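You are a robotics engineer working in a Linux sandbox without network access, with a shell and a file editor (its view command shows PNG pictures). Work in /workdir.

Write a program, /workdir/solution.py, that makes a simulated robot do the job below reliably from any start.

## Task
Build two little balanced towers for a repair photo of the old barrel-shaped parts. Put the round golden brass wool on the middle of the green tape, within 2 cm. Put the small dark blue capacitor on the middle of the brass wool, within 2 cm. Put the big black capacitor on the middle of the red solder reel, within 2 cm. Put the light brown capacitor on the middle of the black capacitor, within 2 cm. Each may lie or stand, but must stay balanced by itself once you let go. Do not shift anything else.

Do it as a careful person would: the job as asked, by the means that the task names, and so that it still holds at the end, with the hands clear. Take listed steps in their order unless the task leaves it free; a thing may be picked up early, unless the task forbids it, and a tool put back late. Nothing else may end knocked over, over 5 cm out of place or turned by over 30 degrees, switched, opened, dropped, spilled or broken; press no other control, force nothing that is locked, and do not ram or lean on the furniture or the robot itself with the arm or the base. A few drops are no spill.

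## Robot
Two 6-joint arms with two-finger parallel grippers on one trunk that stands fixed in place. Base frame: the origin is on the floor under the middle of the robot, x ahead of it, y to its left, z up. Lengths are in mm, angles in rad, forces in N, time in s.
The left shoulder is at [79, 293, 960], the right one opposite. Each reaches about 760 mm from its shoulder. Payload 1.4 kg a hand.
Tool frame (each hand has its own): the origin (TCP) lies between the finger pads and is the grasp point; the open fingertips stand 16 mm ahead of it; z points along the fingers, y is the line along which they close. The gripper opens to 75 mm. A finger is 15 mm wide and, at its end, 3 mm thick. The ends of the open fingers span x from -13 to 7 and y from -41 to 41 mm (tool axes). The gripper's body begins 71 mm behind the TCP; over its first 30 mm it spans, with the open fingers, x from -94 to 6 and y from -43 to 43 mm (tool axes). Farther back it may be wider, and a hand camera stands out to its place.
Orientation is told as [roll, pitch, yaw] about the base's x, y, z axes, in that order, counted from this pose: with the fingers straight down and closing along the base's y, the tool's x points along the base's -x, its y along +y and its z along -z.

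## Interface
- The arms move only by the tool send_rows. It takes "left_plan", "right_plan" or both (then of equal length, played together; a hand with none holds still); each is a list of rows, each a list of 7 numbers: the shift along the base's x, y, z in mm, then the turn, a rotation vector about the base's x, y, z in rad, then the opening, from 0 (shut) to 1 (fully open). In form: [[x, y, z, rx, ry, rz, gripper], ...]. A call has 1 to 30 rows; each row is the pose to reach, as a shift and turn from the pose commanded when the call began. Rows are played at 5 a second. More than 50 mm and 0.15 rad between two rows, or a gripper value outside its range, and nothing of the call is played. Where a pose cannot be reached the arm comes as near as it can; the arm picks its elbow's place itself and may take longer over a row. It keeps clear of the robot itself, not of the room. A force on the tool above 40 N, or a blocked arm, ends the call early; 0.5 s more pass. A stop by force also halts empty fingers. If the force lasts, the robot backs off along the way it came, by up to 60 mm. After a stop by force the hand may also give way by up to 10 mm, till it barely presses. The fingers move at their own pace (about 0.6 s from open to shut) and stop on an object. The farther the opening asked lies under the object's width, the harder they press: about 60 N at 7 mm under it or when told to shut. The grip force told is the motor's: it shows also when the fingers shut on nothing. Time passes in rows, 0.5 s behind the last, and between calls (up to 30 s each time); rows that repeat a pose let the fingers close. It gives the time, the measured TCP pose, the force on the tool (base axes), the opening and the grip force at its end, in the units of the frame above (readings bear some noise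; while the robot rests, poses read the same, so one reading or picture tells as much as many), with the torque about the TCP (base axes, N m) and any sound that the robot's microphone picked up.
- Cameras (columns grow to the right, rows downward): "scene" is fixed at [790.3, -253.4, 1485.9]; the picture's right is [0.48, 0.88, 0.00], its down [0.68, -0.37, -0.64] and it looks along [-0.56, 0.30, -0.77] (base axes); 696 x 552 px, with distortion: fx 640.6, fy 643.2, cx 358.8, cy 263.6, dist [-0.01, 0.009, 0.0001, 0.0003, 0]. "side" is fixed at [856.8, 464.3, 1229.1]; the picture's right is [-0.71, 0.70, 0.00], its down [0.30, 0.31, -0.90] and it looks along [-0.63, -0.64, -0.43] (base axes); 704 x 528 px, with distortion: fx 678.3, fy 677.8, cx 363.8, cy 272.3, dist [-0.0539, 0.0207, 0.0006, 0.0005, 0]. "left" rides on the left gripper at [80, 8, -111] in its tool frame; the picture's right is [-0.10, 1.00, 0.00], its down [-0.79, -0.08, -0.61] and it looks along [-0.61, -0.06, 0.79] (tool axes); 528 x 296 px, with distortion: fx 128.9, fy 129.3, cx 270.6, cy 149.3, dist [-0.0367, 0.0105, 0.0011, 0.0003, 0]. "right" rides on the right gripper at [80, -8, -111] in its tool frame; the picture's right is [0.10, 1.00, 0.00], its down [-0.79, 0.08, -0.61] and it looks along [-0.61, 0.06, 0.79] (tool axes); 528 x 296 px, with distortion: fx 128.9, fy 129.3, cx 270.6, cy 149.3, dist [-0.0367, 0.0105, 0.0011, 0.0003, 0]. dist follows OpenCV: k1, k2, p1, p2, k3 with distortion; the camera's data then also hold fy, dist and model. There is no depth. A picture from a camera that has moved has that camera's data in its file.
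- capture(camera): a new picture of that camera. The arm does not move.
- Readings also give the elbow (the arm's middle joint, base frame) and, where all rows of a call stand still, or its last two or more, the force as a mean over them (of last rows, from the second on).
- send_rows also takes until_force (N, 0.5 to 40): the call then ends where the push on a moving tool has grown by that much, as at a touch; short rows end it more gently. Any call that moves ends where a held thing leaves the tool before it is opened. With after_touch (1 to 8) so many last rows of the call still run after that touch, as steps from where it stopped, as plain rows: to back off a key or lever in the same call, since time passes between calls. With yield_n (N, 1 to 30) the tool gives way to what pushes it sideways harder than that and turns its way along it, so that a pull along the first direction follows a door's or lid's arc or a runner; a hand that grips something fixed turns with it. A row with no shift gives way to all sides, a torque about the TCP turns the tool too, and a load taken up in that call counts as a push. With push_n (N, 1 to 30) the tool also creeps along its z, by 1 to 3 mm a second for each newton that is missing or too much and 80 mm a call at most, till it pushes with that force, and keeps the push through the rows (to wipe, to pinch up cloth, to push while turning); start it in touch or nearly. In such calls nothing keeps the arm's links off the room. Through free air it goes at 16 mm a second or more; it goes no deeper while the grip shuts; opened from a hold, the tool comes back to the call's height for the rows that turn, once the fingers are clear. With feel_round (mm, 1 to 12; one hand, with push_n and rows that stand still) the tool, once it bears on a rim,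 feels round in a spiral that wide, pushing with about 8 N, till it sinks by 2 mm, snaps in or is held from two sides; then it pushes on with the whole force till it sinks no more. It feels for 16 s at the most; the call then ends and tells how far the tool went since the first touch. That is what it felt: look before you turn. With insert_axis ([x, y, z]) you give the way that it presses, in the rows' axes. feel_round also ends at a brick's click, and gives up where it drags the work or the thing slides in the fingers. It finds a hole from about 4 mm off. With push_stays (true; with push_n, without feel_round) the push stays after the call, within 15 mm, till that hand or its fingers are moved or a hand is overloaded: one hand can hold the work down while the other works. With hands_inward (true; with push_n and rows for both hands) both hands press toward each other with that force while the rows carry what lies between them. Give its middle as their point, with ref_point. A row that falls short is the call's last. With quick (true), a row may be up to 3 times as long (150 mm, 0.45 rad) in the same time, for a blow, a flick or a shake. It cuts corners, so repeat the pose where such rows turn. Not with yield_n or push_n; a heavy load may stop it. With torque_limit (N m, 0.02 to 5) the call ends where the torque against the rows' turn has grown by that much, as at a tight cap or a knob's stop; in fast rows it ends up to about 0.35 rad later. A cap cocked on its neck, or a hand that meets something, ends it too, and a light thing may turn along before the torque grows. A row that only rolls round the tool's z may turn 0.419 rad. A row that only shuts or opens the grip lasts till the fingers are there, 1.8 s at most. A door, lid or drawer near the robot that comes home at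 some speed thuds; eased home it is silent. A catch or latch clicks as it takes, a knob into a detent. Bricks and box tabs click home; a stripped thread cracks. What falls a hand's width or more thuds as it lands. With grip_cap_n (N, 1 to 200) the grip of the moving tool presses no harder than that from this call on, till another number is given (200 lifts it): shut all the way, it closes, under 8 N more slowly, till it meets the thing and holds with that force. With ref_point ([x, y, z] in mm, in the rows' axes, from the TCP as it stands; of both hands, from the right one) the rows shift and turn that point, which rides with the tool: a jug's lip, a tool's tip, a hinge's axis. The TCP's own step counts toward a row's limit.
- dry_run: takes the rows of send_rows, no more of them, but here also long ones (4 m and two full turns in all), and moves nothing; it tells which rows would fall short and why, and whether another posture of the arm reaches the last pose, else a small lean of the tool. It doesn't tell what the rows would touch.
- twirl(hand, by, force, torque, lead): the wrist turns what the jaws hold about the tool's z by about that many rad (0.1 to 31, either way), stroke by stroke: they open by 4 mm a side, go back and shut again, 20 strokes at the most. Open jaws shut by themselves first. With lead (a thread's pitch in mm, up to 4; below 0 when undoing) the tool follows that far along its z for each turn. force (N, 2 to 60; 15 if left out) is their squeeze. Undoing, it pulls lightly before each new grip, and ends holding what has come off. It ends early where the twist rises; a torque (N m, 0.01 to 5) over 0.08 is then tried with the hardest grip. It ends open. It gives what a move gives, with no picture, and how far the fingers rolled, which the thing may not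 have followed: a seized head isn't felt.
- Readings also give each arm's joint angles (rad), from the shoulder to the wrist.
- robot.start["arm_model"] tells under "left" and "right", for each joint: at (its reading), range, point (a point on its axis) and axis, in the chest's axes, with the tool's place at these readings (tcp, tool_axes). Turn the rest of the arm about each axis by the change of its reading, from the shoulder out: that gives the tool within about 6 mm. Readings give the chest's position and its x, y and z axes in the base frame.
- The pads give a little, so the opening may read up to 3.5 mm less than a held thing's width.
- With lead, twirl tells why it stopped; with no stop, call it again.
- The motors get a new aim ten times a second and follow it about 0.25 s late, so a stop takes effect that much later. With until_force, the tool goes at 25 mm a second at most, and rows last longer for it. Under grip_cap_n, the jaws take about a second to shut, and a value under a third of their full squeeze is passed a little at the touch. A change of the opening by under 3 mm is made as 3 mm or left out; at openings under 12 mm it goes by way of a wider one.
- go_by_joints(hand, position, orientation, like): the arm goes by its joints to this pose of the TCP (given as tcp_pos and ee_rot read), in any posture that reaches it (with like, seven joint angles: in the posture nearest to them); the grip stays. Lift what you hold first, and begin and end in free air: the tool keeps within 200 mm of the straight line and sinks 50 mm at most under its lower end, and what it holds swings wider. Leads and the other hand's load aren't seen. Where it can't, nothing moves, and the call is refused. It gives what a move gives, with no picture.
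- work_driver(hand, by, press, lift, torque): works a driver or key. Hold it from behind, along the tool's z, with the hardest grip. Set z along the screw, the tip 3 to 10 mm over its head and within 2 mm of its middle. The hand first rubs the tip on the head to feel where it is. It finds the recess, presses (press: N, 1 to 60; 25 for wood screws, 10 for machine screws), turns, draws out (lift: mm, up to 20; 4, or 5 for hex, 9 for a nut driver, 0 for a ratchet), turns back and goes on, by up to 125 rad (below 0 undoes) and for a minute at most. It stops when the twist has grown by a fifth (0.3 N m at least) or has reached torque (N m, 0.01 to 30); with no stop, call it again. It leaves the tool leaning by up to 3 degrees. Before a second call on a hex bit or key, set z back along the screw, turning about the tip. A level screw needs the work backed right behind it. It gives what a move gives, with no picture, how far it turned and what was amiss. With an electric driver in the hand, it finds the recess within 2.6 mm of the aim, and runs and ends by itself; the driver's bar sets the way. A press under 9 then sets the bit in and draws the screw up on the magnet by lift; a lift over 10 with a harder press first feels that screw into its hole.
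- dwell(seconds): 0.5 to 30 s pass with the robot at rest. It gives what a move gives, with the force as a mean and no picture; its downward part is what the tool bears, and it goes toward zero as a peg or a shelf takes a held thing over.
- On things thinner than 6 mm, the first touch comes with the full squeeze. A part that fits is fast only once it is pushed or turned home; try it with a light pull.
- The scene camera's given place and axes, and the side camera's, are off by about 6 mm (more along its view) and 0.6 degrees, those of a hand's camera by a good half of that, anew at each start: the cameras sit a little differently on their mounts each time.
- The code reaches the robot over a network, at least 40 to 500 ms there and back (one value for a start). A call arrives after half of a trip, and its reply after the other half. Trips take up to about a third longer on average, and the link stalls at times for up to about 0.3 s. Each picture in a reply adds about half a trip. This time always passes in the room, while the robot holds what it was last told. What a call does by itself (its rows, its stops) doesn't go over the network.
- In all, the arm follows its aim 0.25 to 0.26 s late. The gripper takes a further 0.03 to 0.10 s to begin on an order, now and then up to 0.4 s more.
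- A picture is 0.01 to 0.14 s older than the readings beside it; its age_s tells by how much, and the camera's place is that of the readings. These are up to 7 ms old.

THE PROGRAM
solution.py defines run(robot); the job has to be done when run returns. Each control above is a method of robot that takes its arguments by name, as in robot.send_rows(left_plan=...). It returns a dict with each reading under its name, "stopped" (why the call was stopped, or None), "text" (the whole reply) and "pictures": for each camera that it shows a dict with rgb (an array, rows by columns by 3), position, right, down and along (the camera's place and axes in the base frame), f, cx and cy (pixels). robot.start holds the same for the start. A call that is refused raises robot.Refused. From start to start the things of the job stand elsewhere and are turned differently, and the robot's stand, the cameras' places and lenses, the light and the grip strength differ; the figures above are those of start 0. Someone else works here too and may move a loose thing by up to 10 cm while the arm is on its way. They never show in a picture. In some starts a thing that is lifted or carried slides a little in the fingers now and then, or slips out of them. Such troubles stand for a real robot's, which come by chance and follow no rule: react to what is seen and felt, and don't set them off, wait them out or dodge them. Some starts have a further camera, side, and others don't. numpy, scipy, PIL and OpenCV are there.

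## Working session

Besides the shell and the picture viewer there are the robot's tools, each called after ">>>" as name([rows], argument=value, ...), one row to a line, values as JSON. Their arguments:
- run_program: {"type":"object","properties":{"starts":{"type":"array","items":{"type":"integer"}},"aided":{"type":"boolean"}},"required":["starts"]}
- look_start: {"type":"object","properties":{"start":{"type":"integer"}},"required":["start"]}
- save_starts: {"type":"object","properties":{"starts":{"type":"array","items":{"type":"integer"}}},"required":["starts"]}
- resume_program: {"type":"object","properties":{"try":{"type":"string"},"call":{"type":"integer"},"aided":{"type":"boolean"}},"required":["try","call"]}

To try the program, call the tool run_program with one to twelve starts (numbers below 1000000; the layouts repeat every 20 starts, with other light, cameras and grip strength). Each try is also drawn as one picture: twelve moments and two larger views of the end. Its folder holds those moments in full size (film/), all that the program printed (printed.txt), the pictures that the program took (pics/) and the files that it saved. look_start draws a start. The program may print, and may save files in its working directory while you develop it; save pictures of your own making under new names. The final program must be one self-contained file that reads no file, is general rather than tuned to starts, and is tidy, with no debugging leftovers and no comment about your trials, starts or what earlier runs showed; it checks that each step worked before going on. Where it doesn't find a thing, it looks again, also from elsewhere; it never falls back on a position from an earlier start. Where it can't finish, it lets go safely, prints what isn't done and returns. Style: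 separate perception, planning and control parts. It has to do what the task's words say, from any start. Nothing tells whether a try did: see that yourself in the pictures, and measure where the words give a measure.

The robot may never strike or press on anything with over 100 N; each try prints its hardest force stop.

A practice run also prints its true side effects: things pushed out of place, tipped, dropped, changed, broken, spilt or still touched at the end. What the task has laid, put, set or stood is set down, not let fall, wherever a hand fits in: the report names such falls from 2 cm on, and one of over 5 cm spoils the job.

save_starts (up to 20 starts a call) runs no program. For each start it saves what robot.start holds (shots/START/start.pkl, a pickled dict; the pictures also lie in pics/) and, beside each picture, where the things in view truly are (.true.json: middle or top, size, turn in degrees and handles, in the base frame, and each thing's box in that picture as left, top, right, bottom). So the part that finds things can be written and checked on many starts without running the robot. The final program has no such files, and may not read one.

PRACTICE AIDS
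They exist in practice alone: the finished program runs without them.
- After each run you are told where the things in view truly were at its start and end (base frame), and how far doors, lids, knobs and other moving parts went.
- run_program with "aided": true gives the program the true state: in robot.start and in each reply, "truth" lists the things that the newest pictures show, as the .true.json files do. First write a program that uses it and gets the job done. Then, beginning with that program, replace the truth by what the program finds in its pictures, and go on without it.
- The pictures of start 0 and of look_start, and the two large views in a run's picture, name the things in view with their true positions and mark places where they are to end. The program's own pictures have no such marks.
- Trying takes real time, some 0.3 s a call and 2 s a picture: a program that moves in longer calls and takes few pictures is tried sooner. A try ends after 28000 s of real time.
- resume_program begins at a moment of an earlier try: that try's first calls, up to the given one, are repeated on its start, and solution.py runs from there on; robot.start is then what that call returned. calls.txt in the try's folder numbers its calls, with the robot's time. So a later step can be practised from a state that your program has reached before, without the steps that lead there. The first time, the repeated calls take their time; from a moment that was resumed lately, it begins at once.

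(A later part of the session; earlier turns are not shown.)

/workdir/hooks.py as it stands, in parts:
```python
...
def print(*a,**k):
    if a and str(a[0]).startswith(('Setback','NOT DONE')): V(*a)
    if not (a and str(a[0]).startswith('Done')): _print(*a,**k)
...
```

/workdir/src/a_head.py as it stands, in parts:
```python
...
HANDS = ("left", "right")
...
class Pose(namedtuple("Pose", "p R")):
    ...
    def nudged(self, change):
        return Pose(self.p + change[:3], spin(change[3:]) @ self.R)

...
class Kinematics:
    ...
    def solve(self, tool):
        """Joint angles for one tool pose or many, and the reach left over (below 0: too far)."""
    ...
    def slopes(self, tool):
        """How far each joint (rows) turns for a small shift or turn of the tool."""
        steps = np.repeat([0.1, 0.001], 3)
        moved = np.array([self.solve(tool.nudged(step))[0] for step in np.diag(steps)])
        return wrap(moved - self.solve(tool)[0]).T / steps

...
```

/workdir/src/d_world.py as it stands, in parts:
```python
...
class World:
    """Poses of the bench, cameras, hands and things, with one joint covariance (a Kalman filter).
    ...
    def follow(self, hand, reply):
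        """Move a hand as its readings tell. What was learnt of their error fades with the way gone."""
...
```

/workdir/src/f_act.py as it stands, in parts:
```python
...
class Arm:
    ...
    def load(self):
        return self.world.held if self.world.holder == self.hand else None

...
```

View /workdir/runs/015_start20/film.png

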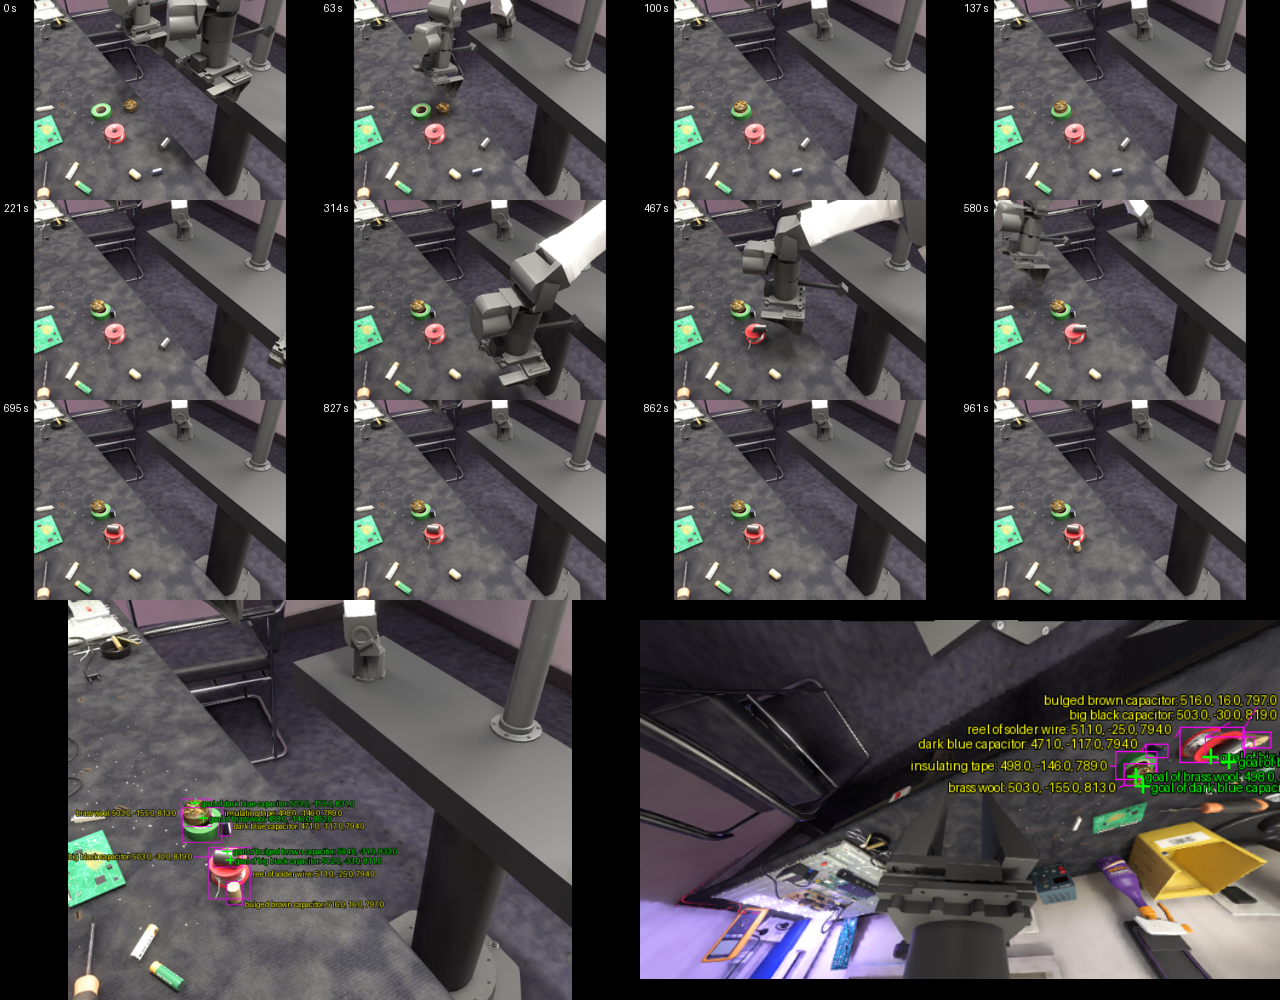

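```bash
cd /workdir; sed -n '198,211p;330,430p' runs/015_start20/verb.txt | cut -c1-175
```

```text
PLAN blue wool ('left', 'cost 2.2 lean 40 head -17', 'wool') call 57
#57 l 12 [ 145.7 -290.  -156.6] [  5.7 -41.2 -49.4] -> [419.1 155.  846.2] F [1.6, 0.0, 3.2] w 34.5 
#58 capture left
      tape  sc 0.78 sur  0.2 nz  4.4 [-0.1 -0.4  5.9] [-0.8  0.4] sd [0.3 0.2 3.5]
      reel  sc 0.61 sur  1.9 nz 12.2 [ 1.1 -0.3 -0.2] [-3.9 -3.1] sd [0.2 0.2 2.5]
      wool  sc 0.76 sur  0.5 nz  9.4 [ 0.1  0.4 13.2] [0.4 9.5] sd [ 0.5  0.7 10.3]
      brown sc 0.73 sur  1.7 nz  8.7 [ -0.2  -0.5 -15.8] [ 4.  -0.4  0.6] sd [ 0.4  0.5 10.1]
      black sc 0.75 sur  1.4 nz  8.7 [-1.6  1.6 -2.1] [ 1.  -0.   3.7] sd [0.1 0.1 1.1]
      blue  sc 0.94 sur 11.3 nz  5.6 [-2.7  0.5 -8. ] [-1.1 -0.2  0.9] sd [0.2 0.2 3.1]
      blue  sc 0.93 sur  0.6 nz  5.6 [-2.7  0.5 -6. ] [-1.3  0.6 -0.4] sd [0.2 0.2 2.7]
      blue  sc 0.72 sur  3.7 nz 10.1 [3.6 4.1 9.5] [10.8  2.2 -0.4] sd [ 0.4  0.5 10.4]
      blue  sc 0.87 sur  8.0 nz  9.9 [-7.   3.3 35.6] [  1.    1.7 -10.4] sd [ 0.4  0.6 10.2]
      blue  sc 0.81 sur  0.8 nz  7.5 [-3.1  1.3  6.9] [-2.3 -1.3 -2.8] sd [0.4 0.2 4.3]
Setback: the dark blue capacitor does not lie as it did.
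#88 l 4 [-1.7  0.7 -7.3] [0.1 0.3 0. ] -> [454.5 142.  796.8] F [-0.5, -0.5, 2.0] w 33.6 
      asked [ 0.  0. -2.] miss [ 0.7  0.  -3.1] deg [-0.1 -0.1 -0.1] push -0.1
#89 l 4 [-0.2  0.1 -5.7] [-0. -0. -0.] -> [454.5 141.9 795.4] F [-4.4, 1.2, 5.6] w 33.6 
      asked [ 0.  0. -2.] miss [ 0.  -0.1  0.6] deg [-0.2  0.1 -0.1] push 3.5
   grasp off [-0.8  0.7  1.1] push 3.5
#90 l 3 [0. 0. 0.] [0. 0. 0.] -> [455.6 140.7 795.3] F [-1.7, -0.4, 3.3] w 15.4 
#91 capture left
#92 l 5 [ 7.6 -3.1 42.4] [-0.7 -1.7 -0. ] -> [455.6 141.  822.1] F [-0.6, -0.2, -2.5] w 15.4 
      asked [ 0.  0. 30.] miss [-0.1  0.3 -3.2] deg [ 0.2  0.2 -0. ] push -4.6
#93 l 14 [  22.7 -262.8   46.7] [  0.1  -0.1 -30.5] -> [ 484.6 -119.7  880.2] F [-7.2, 7.4, -0.1] w 15.4 
#94 capture left
      tape  sc 0.64 sur  0.5 nz  5.6 [-1.1  2.6 -1.5] [ 0.4 -1.3] sd [0.2 0.3 0.9]
      wool  sc 0.39 sur  2.8 nz 11.2 [-1.6  1.3  3.1] [1.4 5.7] sd [0.3 0.3 2. ]
   seen ['tape', 'wool'] err [ 1.5 -1.2 -3.  -0.2 -0.2  0.3] held [-0.2  0.  11.4] est [-24.4  10.7  34.2] true [-25.9  11.7  33.3] tilt 1
#95 l 5 [  8.3 -25.5 -16.8] [0.4 0.2 0.5] -> [ 492.5 -146.   864. ] F [-6.9, 7.8, -0.5] w 15.4 
      asked [  8.  -25.5 -14. ] miss [ 0.5 -0.6 -2.2] deg [ 0.6  0.2 -0.3] push -1.8
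#96 capture left
      tape  sc 0.85 sur  1.2 nz  6.2 [ 0.1  0.9 -3.3] [-0.5 -1.3] sd [0.1 0.1 0.6]
      wool  sc 0.32 sur  3.8 nz 11.9 [-1.6  1.2  3.8] [7.2 4.7] sd [0.2 0.2 1.5]
   seen ['tape'] err [ 1.5 -0.9 -4.3 -0.7 -0.3  0.4] held [-0.2  0.  11.4] est [ 0.5 -0.3 16.6] true [-0.3  0.1 16.3] tilt 1
#97 l 2 [ -0.8   0.8 -12.7] [ 0.5  0.5 -0. ] -> [ 492.7 -146.9  856.3] F [-2.0, 3.2, 2.4] w 15.4 
      asked [ 0.   0.  -5.4] miss [ 0.8 -0.4 -2.3] deg [ 0.1  0.2 -0.1] push 0.7
#98 capture left
      tape  sc 0.74 sur  0.5 nz  6.7 [-0.1 -0.1 -3. ] [-0.7 -1.2] sd [0.1 0.2 0.6]
      wool  sc 0.30 sur  2.9 nz 11.9 [-1.4  0.9  6.8] [3.  7.8] sd [0.3 0.2 1.7]
   seen ['tape'] err [ 2.1 -1.3 -4.5 -0.7 -0.2  0.4] held [-0.2  0.  11.4] est [ 2.  -0.6  8.6] true [-0.3  0.1  9.3] tilt 1
#99 l 4 [ 0.4  1.7 -8.7] [ 0.4  0.4 -0.2] -> [ 491.9 -145.5  848.2] F [-0.8, 0.0, 1.9] w 15.4 
      asked [ 0.5  0.4 -3. ] miss [-1.6 -0.3 -5.1] deg [0.2 0.2 0.1] push 0.2
#100 l 4 [-0.4  0.4 -3.7] [ 0.1  0.1 -0. ] -> [ 493.5 -147.3  847.6] F [0.4, -1.1, 3.5] w 15.4 
      asked [ 0.  0. -2.] miss [2.4 0.  1.4] deg [-0.5 -0.4 -0.1] push 1.8
#101 l 4 [ 1.7 -1.7 -0.7] [-0.5 -0.5  0. ] -> [ 494.7 -148.1  847.7] F [2.8, -2.6, 2.0] w 15.4 
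      asked [ 0.  0. -2.] miss [1.4 0.4 2.1] deg [-0.3 -0.3  0.2] push 0.3
#102 l 4 [ 0.6 -0.6 -1.4] [-0.2 -0.2  0. ] -> [ 495.4 -148.8  847.3] F [-5.4, 4.8, 1.7] w 15.4 
      asked [-0. -0. -2.] miss [1.  0.1 1.6] deg [-0.1 -0.1 -0.1] push -0.0
#103 l 4 [ 0.  0. -2.] [0. 0. 0.] -> [ 496.1 -149.7  847.2] F [-3.4, 3.7, 1.7] w 15.4 
      asked [-0. -0. -2.] miss [ 1.1 -0.1  1.9] deg [-0.3 -0.2  0. ] push -0.0
#104 l 4 [ 0.1 -0.1 -1.9] [-0. -0.  0.] -> [ 496.9 -150.7  847.5] F [-3.0, 3.6, 3.7] w 15.4 
      asked [-0. -0. -2.] miss [ 1.3 -0.   2.3] deg [-0.2 -0.2  0.1] push 2.0
#105 l 4 [ 0.  0. -2.] [0. 0. 0.] -> [ 497.7 -152.2  847.3] F [-2.3, 3.3, 2.8] w 15.4 
      asked [-0. -0. -2.] miss [ 1.7 -0.4  1.8] deg [-0.3 -0.3 -0.1] push 1.1
#106 l 4 [ 0.4 -0.4 -1.6] [-0.1 -0.1  0. ] -> [ 498.6 -153.2  847.4] F [-1.7, 2.4, 2.7] w 15.4 
      asked [ 0.  0. -2.] miss [1.3 0.  2.1] deg [-0.3 -0.3  0.1] push 1.0
#107 l 4 [ 0.6 -0.6 -1.4] [-0.2 -0.2  0. ] -> [ 499.4 -153.9  847.4] F [-2.1, 1.7, 3.9] w 15.4 
      asked [ 0.  0. -2.] miss [1.1 0.1 2. ] deg [-0.2 -0.2 -0. ] push 2.2
#108 capture left
      tape  sc 0.84 sur  0.5 nz  6.6 [-0.3 -0.6 -1.9] [-0.7 -1.3] sd [0.1 0.1 0.3]
      wool  sc 0.25 sur  0.7 nz 15.9 [ 0.3 -0.5  9.7] [ 1.6 -2.9] sd [0.3 0.4 1.7]
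   seen ['tape'] err [ 2.7 -1.8 -4.2 -0.6 -0.   0.4] held [-0.2  0.  11.4] est [12.8  0.2  0.4] true [1.1 0.2 1.3] tilt 3
#109 l 4 [ 4.9 -5.  49. ] [-1.6 -1.6  0. ] -> [ 496.7 -149.5  855.9] F [-0.7, 0.1, -3.9] w 15.4 
      asked [ 0.  0. 25.] miss [ -5.1   0.8 -16.5] deg [1.4 1.3 0. ] push -5.6
#110 l 2 [-21.8  24.5  17.1] [ 0.9  0.4 -0.8] -> [ 475.8 -127.2  881.8] F [-0.7, 1.0, -0.5] w 15.4 
#111 capture left
      tape  sc 0.89 sur  2.1 nz  7.2 [ 1.2  0.9 -5. ] [-1.9  0.2] sd [0.1 0.2 0.6]
      wool  sc 0.72 sur  0.8 nz 11.8 [-0.3  0.9  7. ] [-1.1 -1.7] sd [0.2 0.3 1.6]
   seen ['tape', 'wool'] err [ 2.9 -2.4 -4.9 -0.4  0.6 -0.2] held [-0.2  0.  11.4] est [-22.5  -1.   33.5] true [-34.9  -2.3  34.3] tilt 1
#112 l 4 [ 13.1 -17.3 -27.9] [1.1 1.1 0.1] -> [ 490.4 -144.   864.4] F [-7.1, 7.5, -0.2] w 15.4 
      asked [ 15.2 -16.7 -13.4] miss [-0.3 -0.5 -4. ] deg [ 0.4  0.2 -0. ] push -1.3
#113 capture left
      tape  sc 0.87 sur  1.6 nz  8.5 [-0.8  0.3 -4.6] [-0.5  0.2] sd [0.1 0.2 0.5]
      wool  sc 0.58 sur  0.9 nz 14.7 [-0.   0.7 10.3] [-2.8 -3.3] sd [0.3 0.3 1.6]
   seen ['tape', 'wool'] err [ 3.7 -2.4 -5.6 -0.4  0.5 -0.6] held [-0.2  0.  11.4] est [ 0.2  0.1 15.3] true [-13.   -1.1  17.3] tilt 1
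#114 l 2 [ -1.7   1.8 -13.4] [ 0.5  0.5 -0. ] -> [ 489.8 -144.1  855.7] F [2.7, -1.5, 2.2] w 15.4 
      asked [ 0.   0.  -4.2] miss [-0.3 -0.5 -4.5] deg [ 0.2  0.4 -0. ] push 0.7
#115 l 2 [ 2.8 -2.8 19.2] [-0.9 -0.9  0. ] -> [ 490.5 -144.9  862.4] F [-2.9, 3.5, -1.3] w 15.4 
      asked [0.  0.  4.5] miss [1.1 0.  2.2] deg [ 0.1 -0.1  0.1] push -2.8
#116 l 2 [ -1.9   1.9 -15.4] [ 0.9  0.9 -0. ] -> [ 490.8 -145.9  858.9] F [-6.7, 7.7, -0.3] w 15.4 
      asked [ 0.   0.  -2.2] miss [ 1.  -0.4 -1.3] deg [ 0.1 -0.1 -0.1] push -1.2
#117 capture left
      tape  sc 0.85 sur  0.9 nz  8.3 [ 0.1 -0.4 -4.2] [ 0.4 -0.6] sd [0.1 0.2 0.5]
      wool  sc 0.48 sur  0.8 nz 14.4 [-0.3  0.6  9.5] [-4.6 -3.4] sd [0.3 0.3 1.6]
   seen ['tape', 'wool'] err [ 4.2 -3.  -5.8 -0.5  0.5 -0.6] held [-0.2  0.  11.4] est [ 2.7 -0.8  9.6] true [-11.6  -1.   11.3] tilt 1
#118 l 2 [-0.8  1.3  7.1] [-0.5 -0.5 -0. ] -> [ 488.5 -143.3  853.1] F [5.8, -4.8, 0.1] w 15.4 
      asked [-1.8  2.1  0. ] miss [-0.7 -0.1 -5.8] deg [ 0.4  0.5 -0.1] push -0.8
#119 l 2 [-1.  -1.   6.2] [-0.4 -1.2  0.9] -> [ 486.8 -141.7  854.1] F [5.6, -4.7, -0.1] w 15.4 
      asked [0.6 0.5 6.2] miss [-2.3 -1.1 -5.2] deg [ 0.5  0.5 -0.2] push -1.0
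#120 l 2 [  2.5   0.4 -10.2] [ 1.3  1.3 -0.2] -> [ 491.2 -145.   863.2] F [-5.4, 4.6, 0.2] w 15.4 
      asked [ 2.8 -1.6  5.2] miss [2.3 0.2 3.9] deg [-0.3 -0.4  0.1] push -0.5
#121 l 2 [0.2 0.2 6.6] [-0.9 -0.9 -0. ] -> [ 489.4 -143.9  857.9] F [8.8, -7.6, -0.4] w 15.4 
      asked [-1.5  1.8 -3.9] miss [ 0.3 -0.7 -1.4] deg [ 0.1  0.1 -0.1] push -1.1
#122 l 4 [ -2.1   2.2 -20.7] [ 1.2  1.2 -0. ] -> [ 489.1 -142.7  849.6] F [-1.2, 1.3, 1.4] w 15.4 
      asked [ 0.  0. -3.] miss [-1.1  0.5 -5.3] deg [ 0.5  0.3 -0.1] push 0.5
#123 l 4 [-0.5  0.5 -5.5] [ 0.2  0.2 -0. ] -> [ 490.3 -143.5  847.4] F [-0.4, 1.6, 3.1] w 15.4 
      asked [-0. -0. -2.] miss [ 1.4  0.4 -0.2] deg [-0.3 -0.1  0. ] push 2.2
#124 capture left
      tape  sc 0.81 sur  1.5 nz  7.8 [ 1.  -0.8 -2.8] [-0.6  0.8] sd [0.2 0.2 0.7]
      wool  sc 0.26 sur  1.2 nz 11.5 [ 0.5  0.4 14.5] [-4.7 -2.7] sd [0.2 0.4 1.3]
   seen ['tape'] err [ 3.7 -4.1 -5.4 -0.5  0.5 -0.7] held [-0.2  0.  11.4] est [ 1.1 -0.6 -1.5] true [-13.   -1.1   0.3] tilt 2
#125 l 3 [0. 0. 0.] [0. 0. 0.] -> [ 489.5 -143.2  844.3] F [0.0, -0.7, 2.5] w 34.5 
   let go blue est [ 0.3 -1.  -4.7] true [-51.   -1.5 -41.7] tilt 90 held [-0.2  0.  11.4] call 126
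#126 l 5 [ 4.  -4.1 54. ] [-1.2 -1.1  0. ] -> [ 490.5 -144.6  873.8] F [4.1, -3.5, -3.0] w 34.5 
      asked [ 0.  0. 38.] miss [ 1.7 -0.1 -8.5] deg [ 0.5  0.4 -0. ] push -3.9
#127 capture left
      tape  sc 0.33 sur  7.0 nz 25.1 [-1.1  2.2  2.3] [-2.2  3.9] sd [0.3 0.4 1. ]
      wool  sc 0.67 sur  6.6 nz 14.0 [-0.5  3.1 13.4] [-3.3 -0.7] sd [0.2 0.3 1.2]
      blue  sc 0.01 sur 20.6 nz  9.3 [-2.5  7.7 17.3] [ 0.6 -1.9  3.4] sd [ 1.4  1.  10.3]
      blue  sc 0.83 sur 29.3 nz  7.9 [22.4  3.8 21.9] [-37.1  11.2  16.9] sd [0.9 0.4 6.2]
      blue  sc -0.00 sur 11.4 nz  6.5 [-1.1  8.6 28.7] [-6.1 -4.7  1. ] sd [ 0.9  0.9 10.3]
      blue  sc 0.93 sur 22.3 nz  7.9 [18.6  5.2  1.5] [-19.5  24.8  -8.3] sd [0.9 0.6 6.8]
      blue  sc 0.86 sur 21.3 nz  7.5 [21.9  2.9  6.6] [-33.1  -6.8  -6.8] sd [1.  0.4 5.9]
   laid blue est [10.6 18.3  0.1] true [-51.   -1.9 -41.7] tilt 90 roll 0 known True
#128 l 1 [ 0.  0. 12.] [0. 0. 0.] -> [ 490.9 -144.9  887.5] F [6.7, -5.1, -2.3] w 34.5 
```

```bash
cd /workdir; sed -n '1460,1562p' runs/015_start20/verb.txt | cut -c1-175
```

```text
      asked [  1.4  -6.9 -21.2] miss [1.4 1.  6.4] deg [-0.5 -0.6 -0.3] push -0.3
#336 l 2 [-2.   2.2 -8.2] [ 0.  -0.  -0.1] -> [513.  117.1 815.7] F [1.5, 0.2, 0.3] w 36.1 
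      asked [-1.5  0.9 -6.4] miss [1.8 1.6 2.9] deg [-0.2 -0.4 -0. ] push -0.5
#337 l 2 [ 3.1 -0.1 14. ] [-0.6 -2.1 -0. ] -> [511.7 117.3 815.9] F [5.7, -1.5, -1.0] w 36.1 
      asked [-2.2  1.  -2.9] miss [1.1 0.5 3.1] deg [-0.1 -0.2  0. ] push -1.8
#338 l 2 [ 2.4 -1.3 -4.2] [1.1 1.6 0.4] -> [515.5 115.6 823.5] F [0.1, -0.2, 0.2] w 36.1 
      asked [ 0.   0.  -3.1] miss [ 3.1  2.8 10.7] deg [-0.7 -1.3  0.2] push -0.6
#339 l 3 [ -9.7   5.  -15.7] [ 1.   2.2 -0.3] -> [507.7 118.1 809.8] F [2.3, -0.8, 0.3] w 36.1 
      asked [ -4.7   2.5 -10.7] miss [-1.3 -2.8 -3. ] deg [ 0.2  1.  -0.1] push -0.3
#340 l 2 [ 7.8 -1.   5. ] [-0.4 -0.6  0. ] -> [512.2 118.6 811.2] F [-5.3, 1.2, -0.5] w 36.1 
      asked [ 3.1 -0.   0. ] miss [0.1 1.5 1.4] deg [-0.1 -0.3  0.2] push -1.1
#341 capture left
      brown sc 0.64 sur  1.0 nz  9.8 [-1.2  0.4 -2.4] [0.9 2.5 1.4] sd [0.2 0.2 3.6]
      blue  sc 0.78 sur  1.5 nz  3.6 [  0.1  -0.6 -23.5] [-7.1  2.3  5.1] sd [ 1.8  1.  29.5]
   seen ['blue', 'brown'] err [-0.6 -0.9 -0.3  2.3 -0.9 -1.2] 
#342 l 3 [ -2.1 -10.9 -10. ] [ 0. -1. -0.] -> [514.6 108.3 805.4] F [5.6, 0.0, 0.6] w 36.1 
      asked [ 1.1 -9.6 -5.9] miss [1.2 0.9 0.1] deg [-0.3  0.   0.1] push -0.0
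#343 l 4 [-0.5 -0.5 -3.1] [-0.  -0.1  0.1] -> [513.7 107.5 802.4] F [-0.3, 0.6, 1.1] w 36.1 
      asked [-0.9 -0.4 -3.2] miss [ 0.4 -0.2  0.2] deg [ 0.  -0.1  0.1] push 0.5
#344 l 4 [ 0.6 -0.2 -2. ] [-0.  -0.1 -0. ] -> [513.5 107.6 799.9] F [-1.2, 0.8, 0.8] w 36.1 
      asked [ 0.   0.  -2.1] miss [-0.2 -0.1 -0.4] deg [ 0.1  0.1 -0.1] push 0.2
#345 l 4 [ 0.  0. -2.] [0. 0. 0.] -> [514.2 106.9 798.5] F [-1.0, 1.5, 2.7] w 36.1 
      asked [ 0.  0. -2.] miss [0.9 0.4 0.6] deg [-0.1 -0.1 -0.1] push 2.1
   grasp off [-2.3 -0.  -2.2] push 2.1
#346 l 3 [0. 0. 0.] [0. 0. 0.] -> [515.2 106.5 797.4] F [0.5, 0.2, 1.6] w 17.5 
#347 capture left
#348 l 5 [11.  -3.6 52.2] [-0.9 -2.8 -0. ] -> [519.2 105.8 832.9] F [-1.7, 1.0, -3.3] w 17.5 
      asked [ 0.  0. 30.] miss [2.2 3.4 5.5] deg [-0.3 -0.8  0.1] push -3.9
#349 l 7 [ -29.6 -121.9   45.7] [ 0.3  1.3 26.4] -> [492.7 -16.8 891.7] F [-7.6, 6.8, -1.1] w 17.5 
#350 capture left
      tape  sc 0.62 sur  0.8 nz 22.2 [-0.8 -2.8  6.1] [-0.1 -0.6] sd [0.3 0.4 3.5]
      reel  sc 0.63 sur  4.8 nz 12.1 [ 3.5  2.1 -5.6] [-2.8 -2.5] sd [0.1 0.1 0.7]
      wool  sc 0.86 sur  0.4 nz 11.4 [ 0.8 -0.   6.9] [ 3.2 -4.4] sd [0.3 0.3 2.1]
      black sc 0.84 sur 22.7 nz  6.0 [-3.   1.1 -0.1] [0.9 0.2 1.9] sd [0.1 0.1 0.6]
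      blue  sc 0.41 sur 11.4 nz  9.8 [ -0.4  -2.1 -22.3] [-1.8 -8.9 13.1] sd [0.6 0.5 6.3]
   seen ['black', 'blue', 'reel', 'tape', 'wool'] err [-0.  -0.9 -2.2  0.7  0.4  0.4] held [ 2.3  0.  10.8] est [-14.2   2.3  42.9] true [-18.5   4.8  43. ] tilt 1
#351 l 4 [ 12.3 -11.1 -19.9] [ 2.7  0.5 -1.9] -> [504.3 -28.6 873.2] F [-3.2, 2.9, 0.3] w 17.5 
      asked [ 10.  -10.9 -22.3] miss [1.8 0.4 3.8] deg [ 0.3 -0.7  0.4] push -0.2
#352 l 2 [ 1.6 -0.9 12.6] [-1.4 -1.8  0. ] -> [505.8 -29.  873.3] F [6.3, -3.7, -0.3] w 17.5 
      asked [-1.4  1.2 -3.8] miss [3.2 0.7 3.9] deg [-0.3 -0.3 -0.3] push -0.8
#353 l 2 [-3.3  1.  -3.9] [ 0.1 -0.1  0.1] -> [502.2 -27.6 870.1] F [6.8, -4.0, 0.0] w 17.5 
      asked [-3.1  1.3 -3.9] miss [-0.5 -0.2  0.7] deg [ 0.4 -0.2  0.2] push -0.5
#354 capture left
      tape  sc 0.62 sur  1.7 nz 22.9 [-0.5  1.6  0.1] [1.6 0.2] sd [0.3 0.5 2.9]
      reel  sc 0.65 sur  3.7 nz 13.1 [ 0.7  1.  -2.9] [-1.9 -2.6] sd [0.1 0.1 0.7]
      wool  sc 0.82 sur  0.4 nz 13.1 [0.6 0.4 8.8] [ 2.5 -2.8] sd [0.3 0.3 1.9]
      black sc 0.84 sur 30.6 nz  7.7 [-2.4  2.1 -0.9] [ 0.7 -4.   2.1] sd [0.1 0.3 1.1]
      blue  sc 0.20 sur  5.2 nz 11.1 [-1.2 -0.6 -8.6] [-7.3  0.3  6.9] sd [0.5 0.3 5.3]
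   seen ['reel', 'tape', 'wool'] err [-1.1 -0.5 -4.1  0.6 -0.   0.6] held [ 2.3  0.  10.8] est [-1.4 -0.3 19.3] true [-5.3  2.5 20. ] tilt 2
#355 l 2 [  2.7   0.1 -13.9] [ 0.3  2.3 -0.4] -> [504.5 -30.6 870. ] F [-11.3, 6.2, -1.5] w 17.5 
      asked [ 1.2 -1.  -7.8] miss [ 2.2 -0.8  7.7] deg [-0.4 -0.7 -0.3] push -1.4
#356 l 2 [ 1.8  0.9 10.1] [-1.  -1.6 -0.3] -> [503.7 -29.1 864.8] F [7.2, -6.2, 0.4] w 17.5 
      asked [-0.8  2.4 -7.7] miss [ 0.6 -0.7  2.5] deg [-0.  -0.2  0. ] push 0.5
#357 l 2 [ -1.1   0.8 -10.2] [0.5 0.7 0. ] -> [505.7 -29.6 865.1] F [5.2, -4.0, 1.1] w 17.5 
      asked [ 0.   0.  -2.5] miss [1.8 0.9 2.8] deg [-0.2 -0.4 -0.3] push 0.8
#358 l 2 [ 0.2 -0.1  1.6] [0.4 1.2 0.7] -> [504.7 -29.5 869.5] F [-7.7, 4.6, -3.1] w 17.5 
      asked [-1.9  1.6 -2.8] miss [ 1.6 -0.6  7.2] deg [-0.4 -0.8 -0.2] push -3.4
#359 l 2 [ 1.6 -1.   6.6] [-1.1 -1.6 -0. ] -> [506.7 -29.2 865.6] F [6.3, -4.7, -0.5] w 17.5 
      asked [-1.2  1.  -7.2] miss [2.9 1.5 3.3] deg [-0.5 -0.3  0.1] push -0.8
#360 l 2 [-3.7 -0.8 -0.4] [ 0.  -0.4 -0.1] -> [504.4 -28.  863.7] F [6.4, -5.2, 0.6] w 17.5 
      asked [-3.   1.  -3.3] miss [0.4 0.5 1.4] deg [0.1 0.1 0. ] push 0.3
#361 capture left
      tape  sc 0.56 sur  2.9 nz 22.8 [ 2.2 -1.5  2.8] [ 1.7 -1.2] sd [0.3 0.6 3. ]
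      reel  sc 0.60 sur  4.5 nz 15.3 [ 1.3  0.2 -3.5] [-3.2 -3.4] sd [0.1 0.1 0.7]
      wool  sc 0.81 sur  1.2 nz 13.1 [0.8 1.3 9.1] [-0.9 -4. ] sd [0.3 0.4 1.8]
      black sc 0.82 sur 22.8 nz  8.0 [-2.4  1.2  0.9] [-0.2 -2.5  2.6] sd [0.2 0.3 1.1]
      blue  sc 0.56 sur  9.0 nz  9.9 [-2.3 -0.6 -4.2] [-6.7 -4.8  1.2] sd [0.4 0.4 4.9]
   seen ['black', 'blue', 'reel', 'tape', 'wool'] err [-2.5 -1.  -3.1  0.4  0.6  0.7] held [ 2.3  0.  10.8] est [-0.2 -0.7 13.8] true [-3.3  1.6 14. ] tilt 1
#362 l 2 [ -1.    2.9 -17.5] [ 1.   1.2 -0.1] -> [504.7 -29.  860.9] F [-3.5, 2.2, -0.3] w 17.5 
      asked [ 0.4  0.5 -3.3] miss [ 0.9 -1.2  0.5] deg [ 0.1 -0.5  0. ] push -0.4
#363 l 2 [1.8 0.4 1.8] [-0.  -0.3 -0.2] -> [504.9 -27.3 860.2] F [-9.9, 7.3, -0.9] w 17.5 
      asked [0.8 0.9 0. ] miss [-0.9  0.3 -0.7] deg [0.  0.2 0.1] push -1.0
#364 l 4 [ 0.   0.  -3.4] [0. 0. 0.] -> [504.  -27.5 857.7] F [-4.3, 2.2, -0.3] w 17.5 
      asked [-0.  -0.  -3.4] miss [-0.6 -0.7  0.9] deg [ 0.2  0.2 -0. ] push -0.4
#365 l 4 [ 0.   0.  -2.6] [0. 0. 0.] -> [504.3 -27.8 857.6] F [-3.9, 0.9, 0.7] w 17.5 
      asked [ 0.   0.  -2.6] miss [ 0.4 -0.   2.5] deg [-0.1 -0.1 -0. ] push 0.6
#366 l 4 [ 0.   0.  -2.5] [0. 0. 0.] -> [506.2 -29.  857.6] F [-0.3, 0.4, 2.4] w 17.5 
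      asked [ 0.   0.  -2.5] miss [2.2 0.3 2.5] deg [-0.3 -0.4  0. ] push 2.3
#367 l 4 [ 0.   0.  -2.5] [0. 0. 0.] -> [505.2 -28.1 853.9] F [-0.3, 0.5, 2.1] w 17.5 
      asked [ 0.   0.  -2.5] miss [-1.3  0.  -1.2] deg [ 0.   0.1 -0. ] push 2.0
#368 capture left
      tape  sc 0.58 sur  0.1 nz 23.5 [-0.1  0.2 -1.2] [-0.6  0.3] sd [0.3 0.5 2.3]
      reel  sc 0.60 sur  2.0 nz 14.8 [-0.3 -0.9 -1.8] [-0.5 -2.1] sd [0.1 0.1 0.7]
      wool  sc 0.82 sur  1.1 nz 12.6 [0.8 1.1 8.2] [ 3.7 -2.7] sd [0.3 0.3 1.6]
      black sc 0.81 sur 40.1 nz  7.2 [ -1.3   3.3 -10.9] [ 0.5 -8.2  2.5] sd [0.2 0.3 0.8]
      blue  sc 0.26 sur  8.7 nz  9.2 [-1.9  0.3  2. ] [-2.8 -8.   9.5] sd [0.5 0.4 5.3]
   seen ['reel', 'tape', 'wool'] err [-1.7 -1.6 -2.6  0.7  0.6  0.5] held [ 2.3  0.  10.8] est [ 1.5 -0.2  4.5] true [-2.5  2.2  5. ] tilt 1
#369 l 3 [0. 0. 0.] [0. 0. 0.] -> [505.5 -28.  853.8] F [-0.9, 0.1, 2.3] w 36.3 
   let go brown est [1.6 0.1 4.4] true [-2.5 11.4 -4. ] tilt 45 held [ 2.3  0.  10.8] call 370
#370 l 5 [ 5.2 -3.8 61.9] [-1.3 -1.8 -0. ] -> [508.2 -30.  895. ] F [-1.8, 1.1, -3.6] w 36.3 
      asked [ 0.  0. 38.] miss [3.4 0.2 3.2] deg [-0.4 -0.4 -0.1] push -3.7
#371 capture left
      tape  sc 0.68 sur  0.8 nz 19.9 [-0.9  0.9 -1.7] [-0.7  0.7] sd [0.3 0.5 2. ]
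      reel  sc 0.58 sur 10.0 nz 13.0 [ 1.7 -0.8  3.9] [ 5.4 -1.9] sd [0.1 0.2 1.3]
      wool  sc 0.83 sur  0.8 nz 12.9 [0.9 0.6 8.9] [ 4.  -3.1] sd [0.3 0.4 1.8]
      brown sc 0.02 sur 10.9 nz 23.4 [-3.7 -5.9  6.1] [ 0.  -1.3  1.6] sd [0.3 0.3 1.5]
      brown sc 0.05 sur 13.2 nz 11.7 [ -5.3 -11.4  -5. ] [ 1.1 -8.5  7.5] sd [0.3 0.2 3.3]
      brown sc 0.01 sur 11.3 nz 11.9 [  0.  -11.    0.6] [ 4.4 -5.7  4.2] sd [0.2 0.2 2. ]
      brown sc 0.08 sur 14.9 nz 12.6 [ -6.9 -10.9   5.5] [-1.9 -5.  -6.6] sd [0.3 0.2 2.5]
      brown sc 0.27 sur 11.1 nz  6.3 [ -4.3 -12.7 -18.3] [ 0.6  0.2 -1. ] sd [0.1 0.1 0.7]
      black sc -0.00 sur 20.7 nz 13.6 [-1.4  1.3  5.6] [  0.9  -1.4 -20.6] sd [0.3 0.2 2. ]
      blue  sc -0.00 sur 28.6 nz 21.4 [ 3.2 -2.5 16.5] [  2.6   1.  -14.7] sd [0.5 0.6 6. ]
   laid brown est [1.6 0.1 0.4] true [-21.8  43.6 -42. ] tilt 90 roll 0 known False
```

```bash
cd /workdir
cat > t_j.py <<'E'
import sys,glob,pickle; sys.path.insert(0,'src')
from rp import *
def series(d):
    L,EV=pickle.load(open(d+'/log.pkl','rb')); w=World(L[0][2]); cmd=dict(w.readings); out=[]
    prev={h:(w.kinematics[h].solve(cmd[h])[0],)*2 for h in HANDS}
    for i,(k,kw,r) in enumerate(L):
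        if k!='send_rows': continue
        h='left' if 'left_plan' in kw else 'right'; rows=np.array(kw[h+'_plan']); w.follow(h,r); K=w.kinematics[h]
        cmd[h]=w.readings[h] if r['stopped'] else cmd[h].nudged(rows[-1,:6])
        qc=K.solve(cmd[h])[0]; q=K.solve(w.readings[h])[0]
        out.append(dict(i=i,h=h,n=len(rows),dc=(qc-prev[h][0])*1e3,dq=(q-prev[h][1])*1e3,lag=(qc-q)*1e3,q=q,F=np.array(r[h+'_wrist_force']),T=np.array(r[h+'_wrist_torque']),read=w.readings[h],cmd=cmd[h],K=K,stopped=r['stopped'],qr=np.array(r[h+'_joint angles'])[[0,1,3,4,5,6]],row=rows[-1]))
        prev[h]=qc,q
    return out
if __name__=='__main__':
    np.set_printoptions(precision=0,formatter={'float':'{:5.0f}'.format})
    for s in series(sys.argv[1]):
        if int(sys.argv[2])<=s['i']<=int(sys.argv[3]):
            J=np.linalg.pinv(s['K'].slopes(s['read'])); tau=-(J[:3].T@s['F']/1e3+J[3:].T@s['T'])
            print(s['i'],s['h'][0],s['n'],'dc',s['dc'][:5],'dq',s['dq'][:5],'lag',s['lag'][:5],'tau*10',tau[:5]*10)
E
python3 t_j.py runs/015_start20 93 124;  python3 t_j.py runs/015_start20 330 369
```

```text
93 l 14 dc [  431   386  -853   466   -70] dq [  377   448 -1008   541   -97] lag [  -17  -123   262  -134    40] tau*10 [    2    -8   -26   -20     0]
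95 l 5 dc [   29   119  -144    32    28] dq [   26   138  -192    63    18] lag [  -15  -141   311  -165    50] tau*10 [    2   -12   -27   -21    -0]
97 l 2 dc [    0    22     7   -17     0] dq [    0    16    -0   -11    -2] lag [  -15  -135   318  -171    52] tau*10 [    5    10    -1    -5    -1]
99 l 4 dc [   -3    16     3    -9    -4] dq [   -1     5    20   -20     1] lag [  -18  -125   301  -159    47] tau*10 [   -4    10     5     1     1]
100 l 4 dc [   -0     5     5    -8     0] dq [   -0     3     4   -19    -2] lag [  -17  -122   302  -149    50] tau*10 [   -3    21    15     6     1]
101 l 4 dc [    0     4     3   -18    -0] dq [    0     1     2   -10     3] lag [  -18  -119   303  -158    46] tau*10 [    1    16    17    10    -0]
102 l 4 dc [    0     3     2   -10    -0] dq [   -0     3    -2    -4    -1] lag [  -17  -119   308  -164    47] tau*10 [   -3     2   -13   -13     1]
103 l 4 dc [    0     3     2    -6     0] dq [    0     1     2    -9    -0] lag [  -18  -116   308  -160    47] tau*10 [    1     3    -8    -9    -0]
104 l 4 dc [    0     4     2    -7    -0] dq [    1     2    -2    -5     2] lag [  -18  -115   311  -162    45] tau*10 [    2    16     1    -5    -0]
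105 l 4 dc [    0     4     2    -6     0] dq [    0     3    -0    -9    -2] lag [  -19  -114   314  -158    47] tau*10 [    4    12    -0    -5    -1]
106 l 4 dc [    0     4     2    -8    -0] dq [    1     1     2   -10     2] lag [  -19  -111   314  -156    45] tau*10 [    2    12     2    -3    -0]
107 l 4 dc [    0     3     2   -10    -0] dq [   -1     1     0    -7    -2] lag [  -19  -109   316  -159    46] tau*10 [   -2    19     7    -1     1]
109 l 4 dc [    0   -74   -50    84    -0] dq [   -2    -8   -39    80    -0] lag [  -17  -175   304  -155    46] tau*10 [   -3   -23   -15    -6     1]
110 l 2 dc [   -5  -141   164    -7    -8] dq [   -2  -170   205   -32    -3] lag [  -20  -146   263  -130    41] tau*10 [    2    -2    -4    -2    -1]
112 l 4 dc [    7   137  -136    26     7] dq [    3   127  -165    45     3] lag [  -16  -136   292  -149    45] tau*10 [    1   -11   -26   -21    -0]
114 l 2 dc [   -0    18    18   -24     0] dq [    0    14     6   -12    -2] lag [  -16  -132   304  -161    47] tau*10 [    6    16    16     9    -2]
115 l 2 dc [    0   -26   -22    26    -0] dq [    1    -2   -23    25     3] lag [  -17  -157   306  -160    44] tau*10 [    2   -12   -16   -11    -0]
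116 l 2 dc [    0    26     6    -9     0] dq [    1     8    -1    -7     1] lag [  -18  -139   313  -162    44] tau*10 [    3   -11   -26   -20    -0]
118 l 2 dc [   -1   -24    20    -8    -1] dq [   -1    -1    20    -7    -3] lag [  -18  -162   313  -162    46] tau*10 [    5     9    20    15    -1]
119 l 2 dc [    9   -20    21   -20    24] dq [    4   -19    35   -23    17] lag [  -14  -163   299  -159    54] tau*10 [    4     6    17    13    -1]
120 l 2 dc [   -5    39   -46    38    -6] dq [   -1    10   -51    33     1] lag [  -17  -134   304  -154    47] tau*10 [   -4    -5   -16   -13     1]
121 l 2 dc [   -1   -23    26   -26    -1] dq [    1    -2    24   -19    -1] lag [  -19  -155   307  -161    46] tau*10 [    7     8    27    22    -2]
122 l 4 dc [    0    38     3   -11     0] dq [   -1    12     7   -10    -0] lag [  -18  -129   303  -163    47] tau*10 [    1     7     1    -2    -0]
123 l 4 dc [    0    10     2    -6     0] dq [   -1     5     1   -12    -2] lag [  -17  -124   304  -157    49] tau*10 [    5    16     7     1    -1]
330 l 2 dc [    1    38     2   -30     5] dq [    0     0     7   -20    -1] lag [ -450  -212   743  -556   155] tau*10 [    7     7    10     5    -2]
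331 l 2 dc [  -18   -40    19    -6   -21] dq [   -2   -20    35   -27    -4] lag [ -465  -232   726  -535   138] tau*10 [    9     3    25    19    -4]
332 l 2 dc [   26    31   -46    49    42] dq [    3    20   -69    61     5] lag [ -442  -222   750  -548   174] tau*10 [   -1    -7   -15    -9     1]
333 l 3 dc [  -23   -26    35   -44   -30] dq [   -4    -9    47   -49    -0] lag [ -461  -239   738  -542   144] tau*10 [    4     5    21    15    -1]
335 l 4 dc [   33   100   -63    24     9] dq [    6    70   -62    24   -21] lag [ -434  -209   737  -542   174] tau*10 [   -3    -6   -21   -16     1]
336 l 2 dc [   -7    24    10   -32    -3] dq [   -1     2    14   -24    -2] lag [ -441  -187   734  -551   173] tau*10 [    3     3     5     3    -1]
337 l 2 dc [   -7   -51    18    -1   -17] dq [    0    -8    15   -12     0] lag [ -448  -230   737  -540   155] tau*10 [    3     4    17    13    -2]
338 l 2 dc [   17    26   -34    29    30] dq [    2    -1   -31    27     5] lag [ -433  -204   735  -537   181] tau*10 [   -1     1     1     0     1]
339 l 3 dc [   -8    45     4    -8    17] dq [    1    27    -0    20     2] lag [ -441  -186   739  -565   195] tau*10 [    1     5     9     6     0]
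340 l 2 dc [    2    -3   -25    17    -6] dq [   -4     8   -20     6    -0] lag [ -435  -197   733  -553   189] tau*10 [   -4   -10   -19   -12     1]
342 l 3 dc [   31    20    38   -82     9] dq [   21    11    12   -52     9] lag [ -425  -187   759  -583   190] tau*10 [   10    10    19    12    -3]
343 l 4 dc [    1     9     4   -15    -0] dq [    3     2    10   -15     3] lag [ -427  -180   753  -583   187] tau*10 [    2     4     1    -1    -0]
344 l 4 dc [    0     8     0   -10    -1] dq [   -0     6    -0    -2    -0] lag [ -426  -178   753  -591   186] tau*10 [    1     1    -3    -3    -0]
345 l 4 dc [    0     7    -0    -7     0] dq [    1     4    -0    -6    -0] lag [ -427  -175   753  -592   187] tau*10 [    4    10     2    -2    -0]
346 l 3 dc [    0     0     0     0     0] dq [    1     1     4   -11     2] lag [ -428  -176   749  -581   185] tau*10 [    2     8     5     1    -0]
348 l 5 dc [    4  -167   -14   131   -18] dq [   -1   -55   -53    93    -0] lag [ -423  -288   788  -542   167] tau*10 [    1   -17   -15    -6    -2]
349 l 7 dc [  450  -190    27   156   423] dq [  302   -25  -173    24   368] lag [ -274  -454   988  -410   222] tau*10 [    5   -12   -30   -23    -1]
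351 l 4 dc [   35   115   -67   -26    37] dq [   13   124  -155    67    21] lag [ -252  -462  1075  -503   238] tau*10 [    2    -2   -10   -10    -0]
352 l 2 dc [   -4   -49    20    -9   -11] dq [   -2    -0     2    -9    -5] lag [ -255  -511  1092  -503   232] tau*10 [    5     4    18    16    -2]
353 l 2 dc [    2     0    21   -21     3] dq [    5   -14    37   -22    10] lag [ -257  -496  1076  -502   225] tau*10 [    4     6    20    17    -1]
355 l 2 dc [  -10    66   -39    11   -17] dq [   -6    24   -43    26   -27] lag [ -261  -454  1080  -517   235] tau*10 [   -9   -19   -39   -30     2]
356 l 2 dc [   -8   -41    20   -14   -11] dq [   -1    -7    34   -30     1] lag [ -268  -489  1067  -501   223] tau*10 [   -4    10    26    21     1]
357 l 2 dc [    1    32     2   -20     4] dq [   -1     1     0    -9    -1] lag [ -266  -458  1069  -512   228] tau*10 [   -0    11    21    15    -0]
358 l 2 dc [    1     8   -29    46     5] dq [    1     2   -24    31     2] lag [ -266  -452  1063  -496   231] tau*10 [   -6   -24   -33   -22     2]
359 l 2 dc [   -3   -30    22   -26   -10] dq [   -4     1    17   -27    -5] lag [ -265  -482  1068  -495   226] tau*10 [   -1     4    19    17    -0]
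360 l 2 dc [    7   -11    22   -16     4] dq [    1    -9    22   -12     1] lag [ -259  -485  1067  -500   230] tau*10 [   -2    10    23    18     1]
362 l 2 dc [   -3    57    -0   -34     6] dq [    3     1    12   -18     7] lag [ -265  -428  1056  -516   228] tau*10 [   -2    -6   -12    -9     1]
363 l 2 dc [   -3    -3    -3     1    -2] dq [   -3    -0     2     1    -3] lag [ -265  -432  1050  -516   229] tau*10 [    1   -16   -36   -28     0]
364 l 4 dc [    0    10     3   -14     0] dq [    2     4     1     0     1] lag [ -266  -425  1053  -530   227] tau*10 [   -4    -6   -14   -11     1]
365 l 4 dc [    0     8     2   -10     0] dq [   -0     0     1    -3    -1] lag [ -266  -418  1055  -537   229] tau*10 [   -9    -0    -8    -8     3]
366 l 4 dc [    0     8     2   -10     0] dq [   -0     3    -2    -9     0] lag [ -266  -413  1058  -538   228] tau*10 [    1    12     6     0    -0]
367 l 4 dc [    0     8     2   -10     0] dq [   -1    -1    17   -15    -1] lag [ -265  -403  1043  -533   230] tau*10 [    1    10     5    -0    -0]
369 l 3 dc [    0     0     0     0     0] dq [   -1     2    -4     3    -2] lag [ -265  -405  1047  -536   232] tau*10 [   -3    11     5    -0     1]
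```

```bash
cd /workdir; cat > t_j2.py <<'E'
from t_j import *
np.set_printoptions(precision=1,suppress=True,formatter={'float':'{:5.1f}'.format})
ALL=[]
for d in sorted(glob.glob('runs/01[34]_*')):
    S=series(d); ALL+=S
    for h in HANDS:
        A=[s for s in S if s['h']==h]
        if len(A)<25: continue
        dq=np.array([s['dq'] for s in A]); lag=np.array([s['lag'] for s in A])
        up=[np.median(lag[dq[:,j]>12,j]) for j in range(6)]; dn=[np.median(lag[dq[:,j]<-12,j]) for j in range(6)]
        print(d[5:].ljust(12),h[0],'half',(np.array(up)-dn)/2,'mid',(np.array(up)+dn)/2,'sd',np.array([np.std(lag[dq[:,j]>12,j]) for j in range(6)]))
X=[];Y=[]
for s in ALL:
    J=np.linalg.pinv(s['K'].slopes(s['read'])); X.append(-(J[:3].T@s['F']/1e3+J[3:].T@s['T'])); Y.append(s['lag'])
X=np.array(X);Y=np.array(Y); X1=np.column_stack([X,np.ones(len(X))]); C=np.linalg.lstsq(X1,Y,rcond=None)[0]
print(C.T); print('res',(Y-X1@C).std(0),'of',Y.std(0))
E
OMP_NUM_THREADS=1 python3 t_j2.py 2>/dev/null
```

```text
013_start10  r half [  4.5  14.6   6.8   6.0   5.3   4.4] mid [ -1.1  -2.3  -1.6  -1.1  -0.9  -0.4] sd [  1.3   3.8   6.6   5.3   3.9   2.9]
013_start11  l half [  3.4  14.2   6.9   3.4   3.5   5.1] mid [ -0.9  -2.5  -1.0  -0.6  -1.2   0.2] sd [  0.9   2.2   7.6   4.6   2.3   2.4]
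013_start11  r half [  1.7  11.4   4.2   4.7   5.1   6.3] mid [ -1.5   1.5  -6.0   3.3  -0.4   2.6] sd [  2.9   1.9   8.1   6.0   2.7   4.2]
013_start12  l half [  2.6  10.4   8.8   5.8   8.5   6.5] mid [ -0.0  -0.3  -4.5   1.4   0.3   0.1] sd [  1.0   2.9   5.9   4.7   3.3   2.7]
013_start12  r half [  2.1  11.2   5.3   3.0   5.0   3.6] mid [ -0.7   1.8  -4.5   1.9  -0.5   1.0] sd [  1.2   1.7   3.4   5.1   4.3   1.8]
013_start13  l half [  4.0  13.0   4.8   4.2   3.2   6.0] mid [  0.5  -1.0  -2.5  -0.2  -3.6  -0.1] sd [  1.2   3.0   7.5   6.5   8.1   6.8]
013_start13  r half [  3.2  13.4   7.9   4.6   4.2   3.2] mid [  0.1  -2.2   0.1  -1.9   1.0   0.7] sd [  1.0   4.3   5.8   2.1   1.0   2.3]
014_start14  l half [  3.1  10.4   6.5   6.7   6.1   3.7] mid [ -1.6   1.7  -6.4   3.2   1.3  -2.1] sd [  0.7   2.7   4.4   4.2   0.8   0.6]
014_start14  r half [  2.9  13.5   5.2   4.9   6.0   5.0] mid [ -0.6  -1.2  -4.2   1.9   0.7  -0.2] sd [  0.2   2.4   4.1   3.2   2.9   2.3]
014_start15  l half [  2.1  11.6   6.9   5.0   3.3   4.9] mid [  0.1  -0.3  -3.4   4.0  -2.4  -1.2] sd [  1.5   3.1   4.1   4.7   1.5   1.4]
014_start15  r half [  4.3  12.5   6.9   5.5   4.4   5.9] mid [ -1.6  -1.2  -4.4   0.1  -2.0   0.1] sd [  1.5   4.9   5.5   3.3   4.2   3.1]
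014_start16  l half [  2.1  10.4   4.0   3.1   4.2   6.7] mid [  0.2  -1.5  -2.7  -1.3   0.9   1.9] sd [  1.1   4.7   3.1   4.0   1.5   3.4]
014_start16  r half [  2.3  14.4   5.8   4.9   3.9   6.8] mid [ -1.3  -1.2  -2.8   0.7  -0.8  -0.5] sd [  2.9   3.6   5.8   4.8   3.5   2.2]
014_start17  l half [  5.2  11.1   6.8   4.4   5.1   6.3] mid [  0.0   0.1  -5.4   2.7  -1.4   0.7] sd [  1.4   4.6   6.4   4.6   3.8   1.4]
014_start17  r half [  3.5  12.5   5.5   3.3   3.9   5.6] mid [ -0.7  -1.0  -3.9   2.0   2.2  -2.4] sd [  2.5   2.3   5.2   6.2   3.4   2.4]
014_start18  l half [  1.8  11.4   4.1   3.8   6.8   4.2] mid [ -0.4  -1.6  -3.5   2.9   0.3  -2.3] sd [  1.7   4.3   4.0   4.1   0.2   1.9]
014_start18  r half [  3.7  11.8   4.0   3.2   5.2   5.8] mid [ -0.7  -0.3  -2.2   0.4  -0.0   0.1] sd [  2.3   3.3   3.6   3.8   1.3   3.1]
014_start19  l half [  3.5  13.9   6.2   2.8   7.8   7.9] mid [  0.7  -1.1  -2.0  -0.9   1.3  -1.5] sd [  3.1   5.5   9.2   6.2   1.2   2.8]
014_start19  r half [  2.1  13.0   4.1   2.5   3.7   2.2] mid [  0.1   1.7  -6.3  -1.0  -0.8   0.6] sd [  0.6   3.1   6.8   5.7   2.5   1.8]
014_start2   l half [  4.0  11.3   7.3   3.2   5.3   5.2] mid [ -0.6  -0.0  -2.2   1.0   2.1   0.9] sd [  2.8   2.2   7.1   4.0   3.1   1.2]
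014_start2   r half [  3.2  11.7   5.1   5.2   4.1   2.9] mid [  0.0  -1.7  -0.2  -1.1  -0.2   2.5] sd [  0.6   3.4   5.9   4.1   5.7   1.0]
[[  5.1   0.5  -0.5   0.3   4.3  -2.2  -0.4]
 [ -0.7  11.5   2.4 -13.8  -3.9  -2.9   1.7]
 [  3.3   1.5   8.4  -7.8   8.1   1.9  -0.9]
 [  0.5  -5.7   1.1   0.9   0.7  -5.3  -1.1]
 [ 13.9   0.8  -0.8   0.6  36.9   8.2  -0.5]
 [  5.5   0.0   0.1   0.0   9.8  11.9   0.3]]
res [  2.9   6.0   6.6   6.2   4.1   4.3] of [  3.1  12.4   9.4   7.6   4.6   4.6]
```

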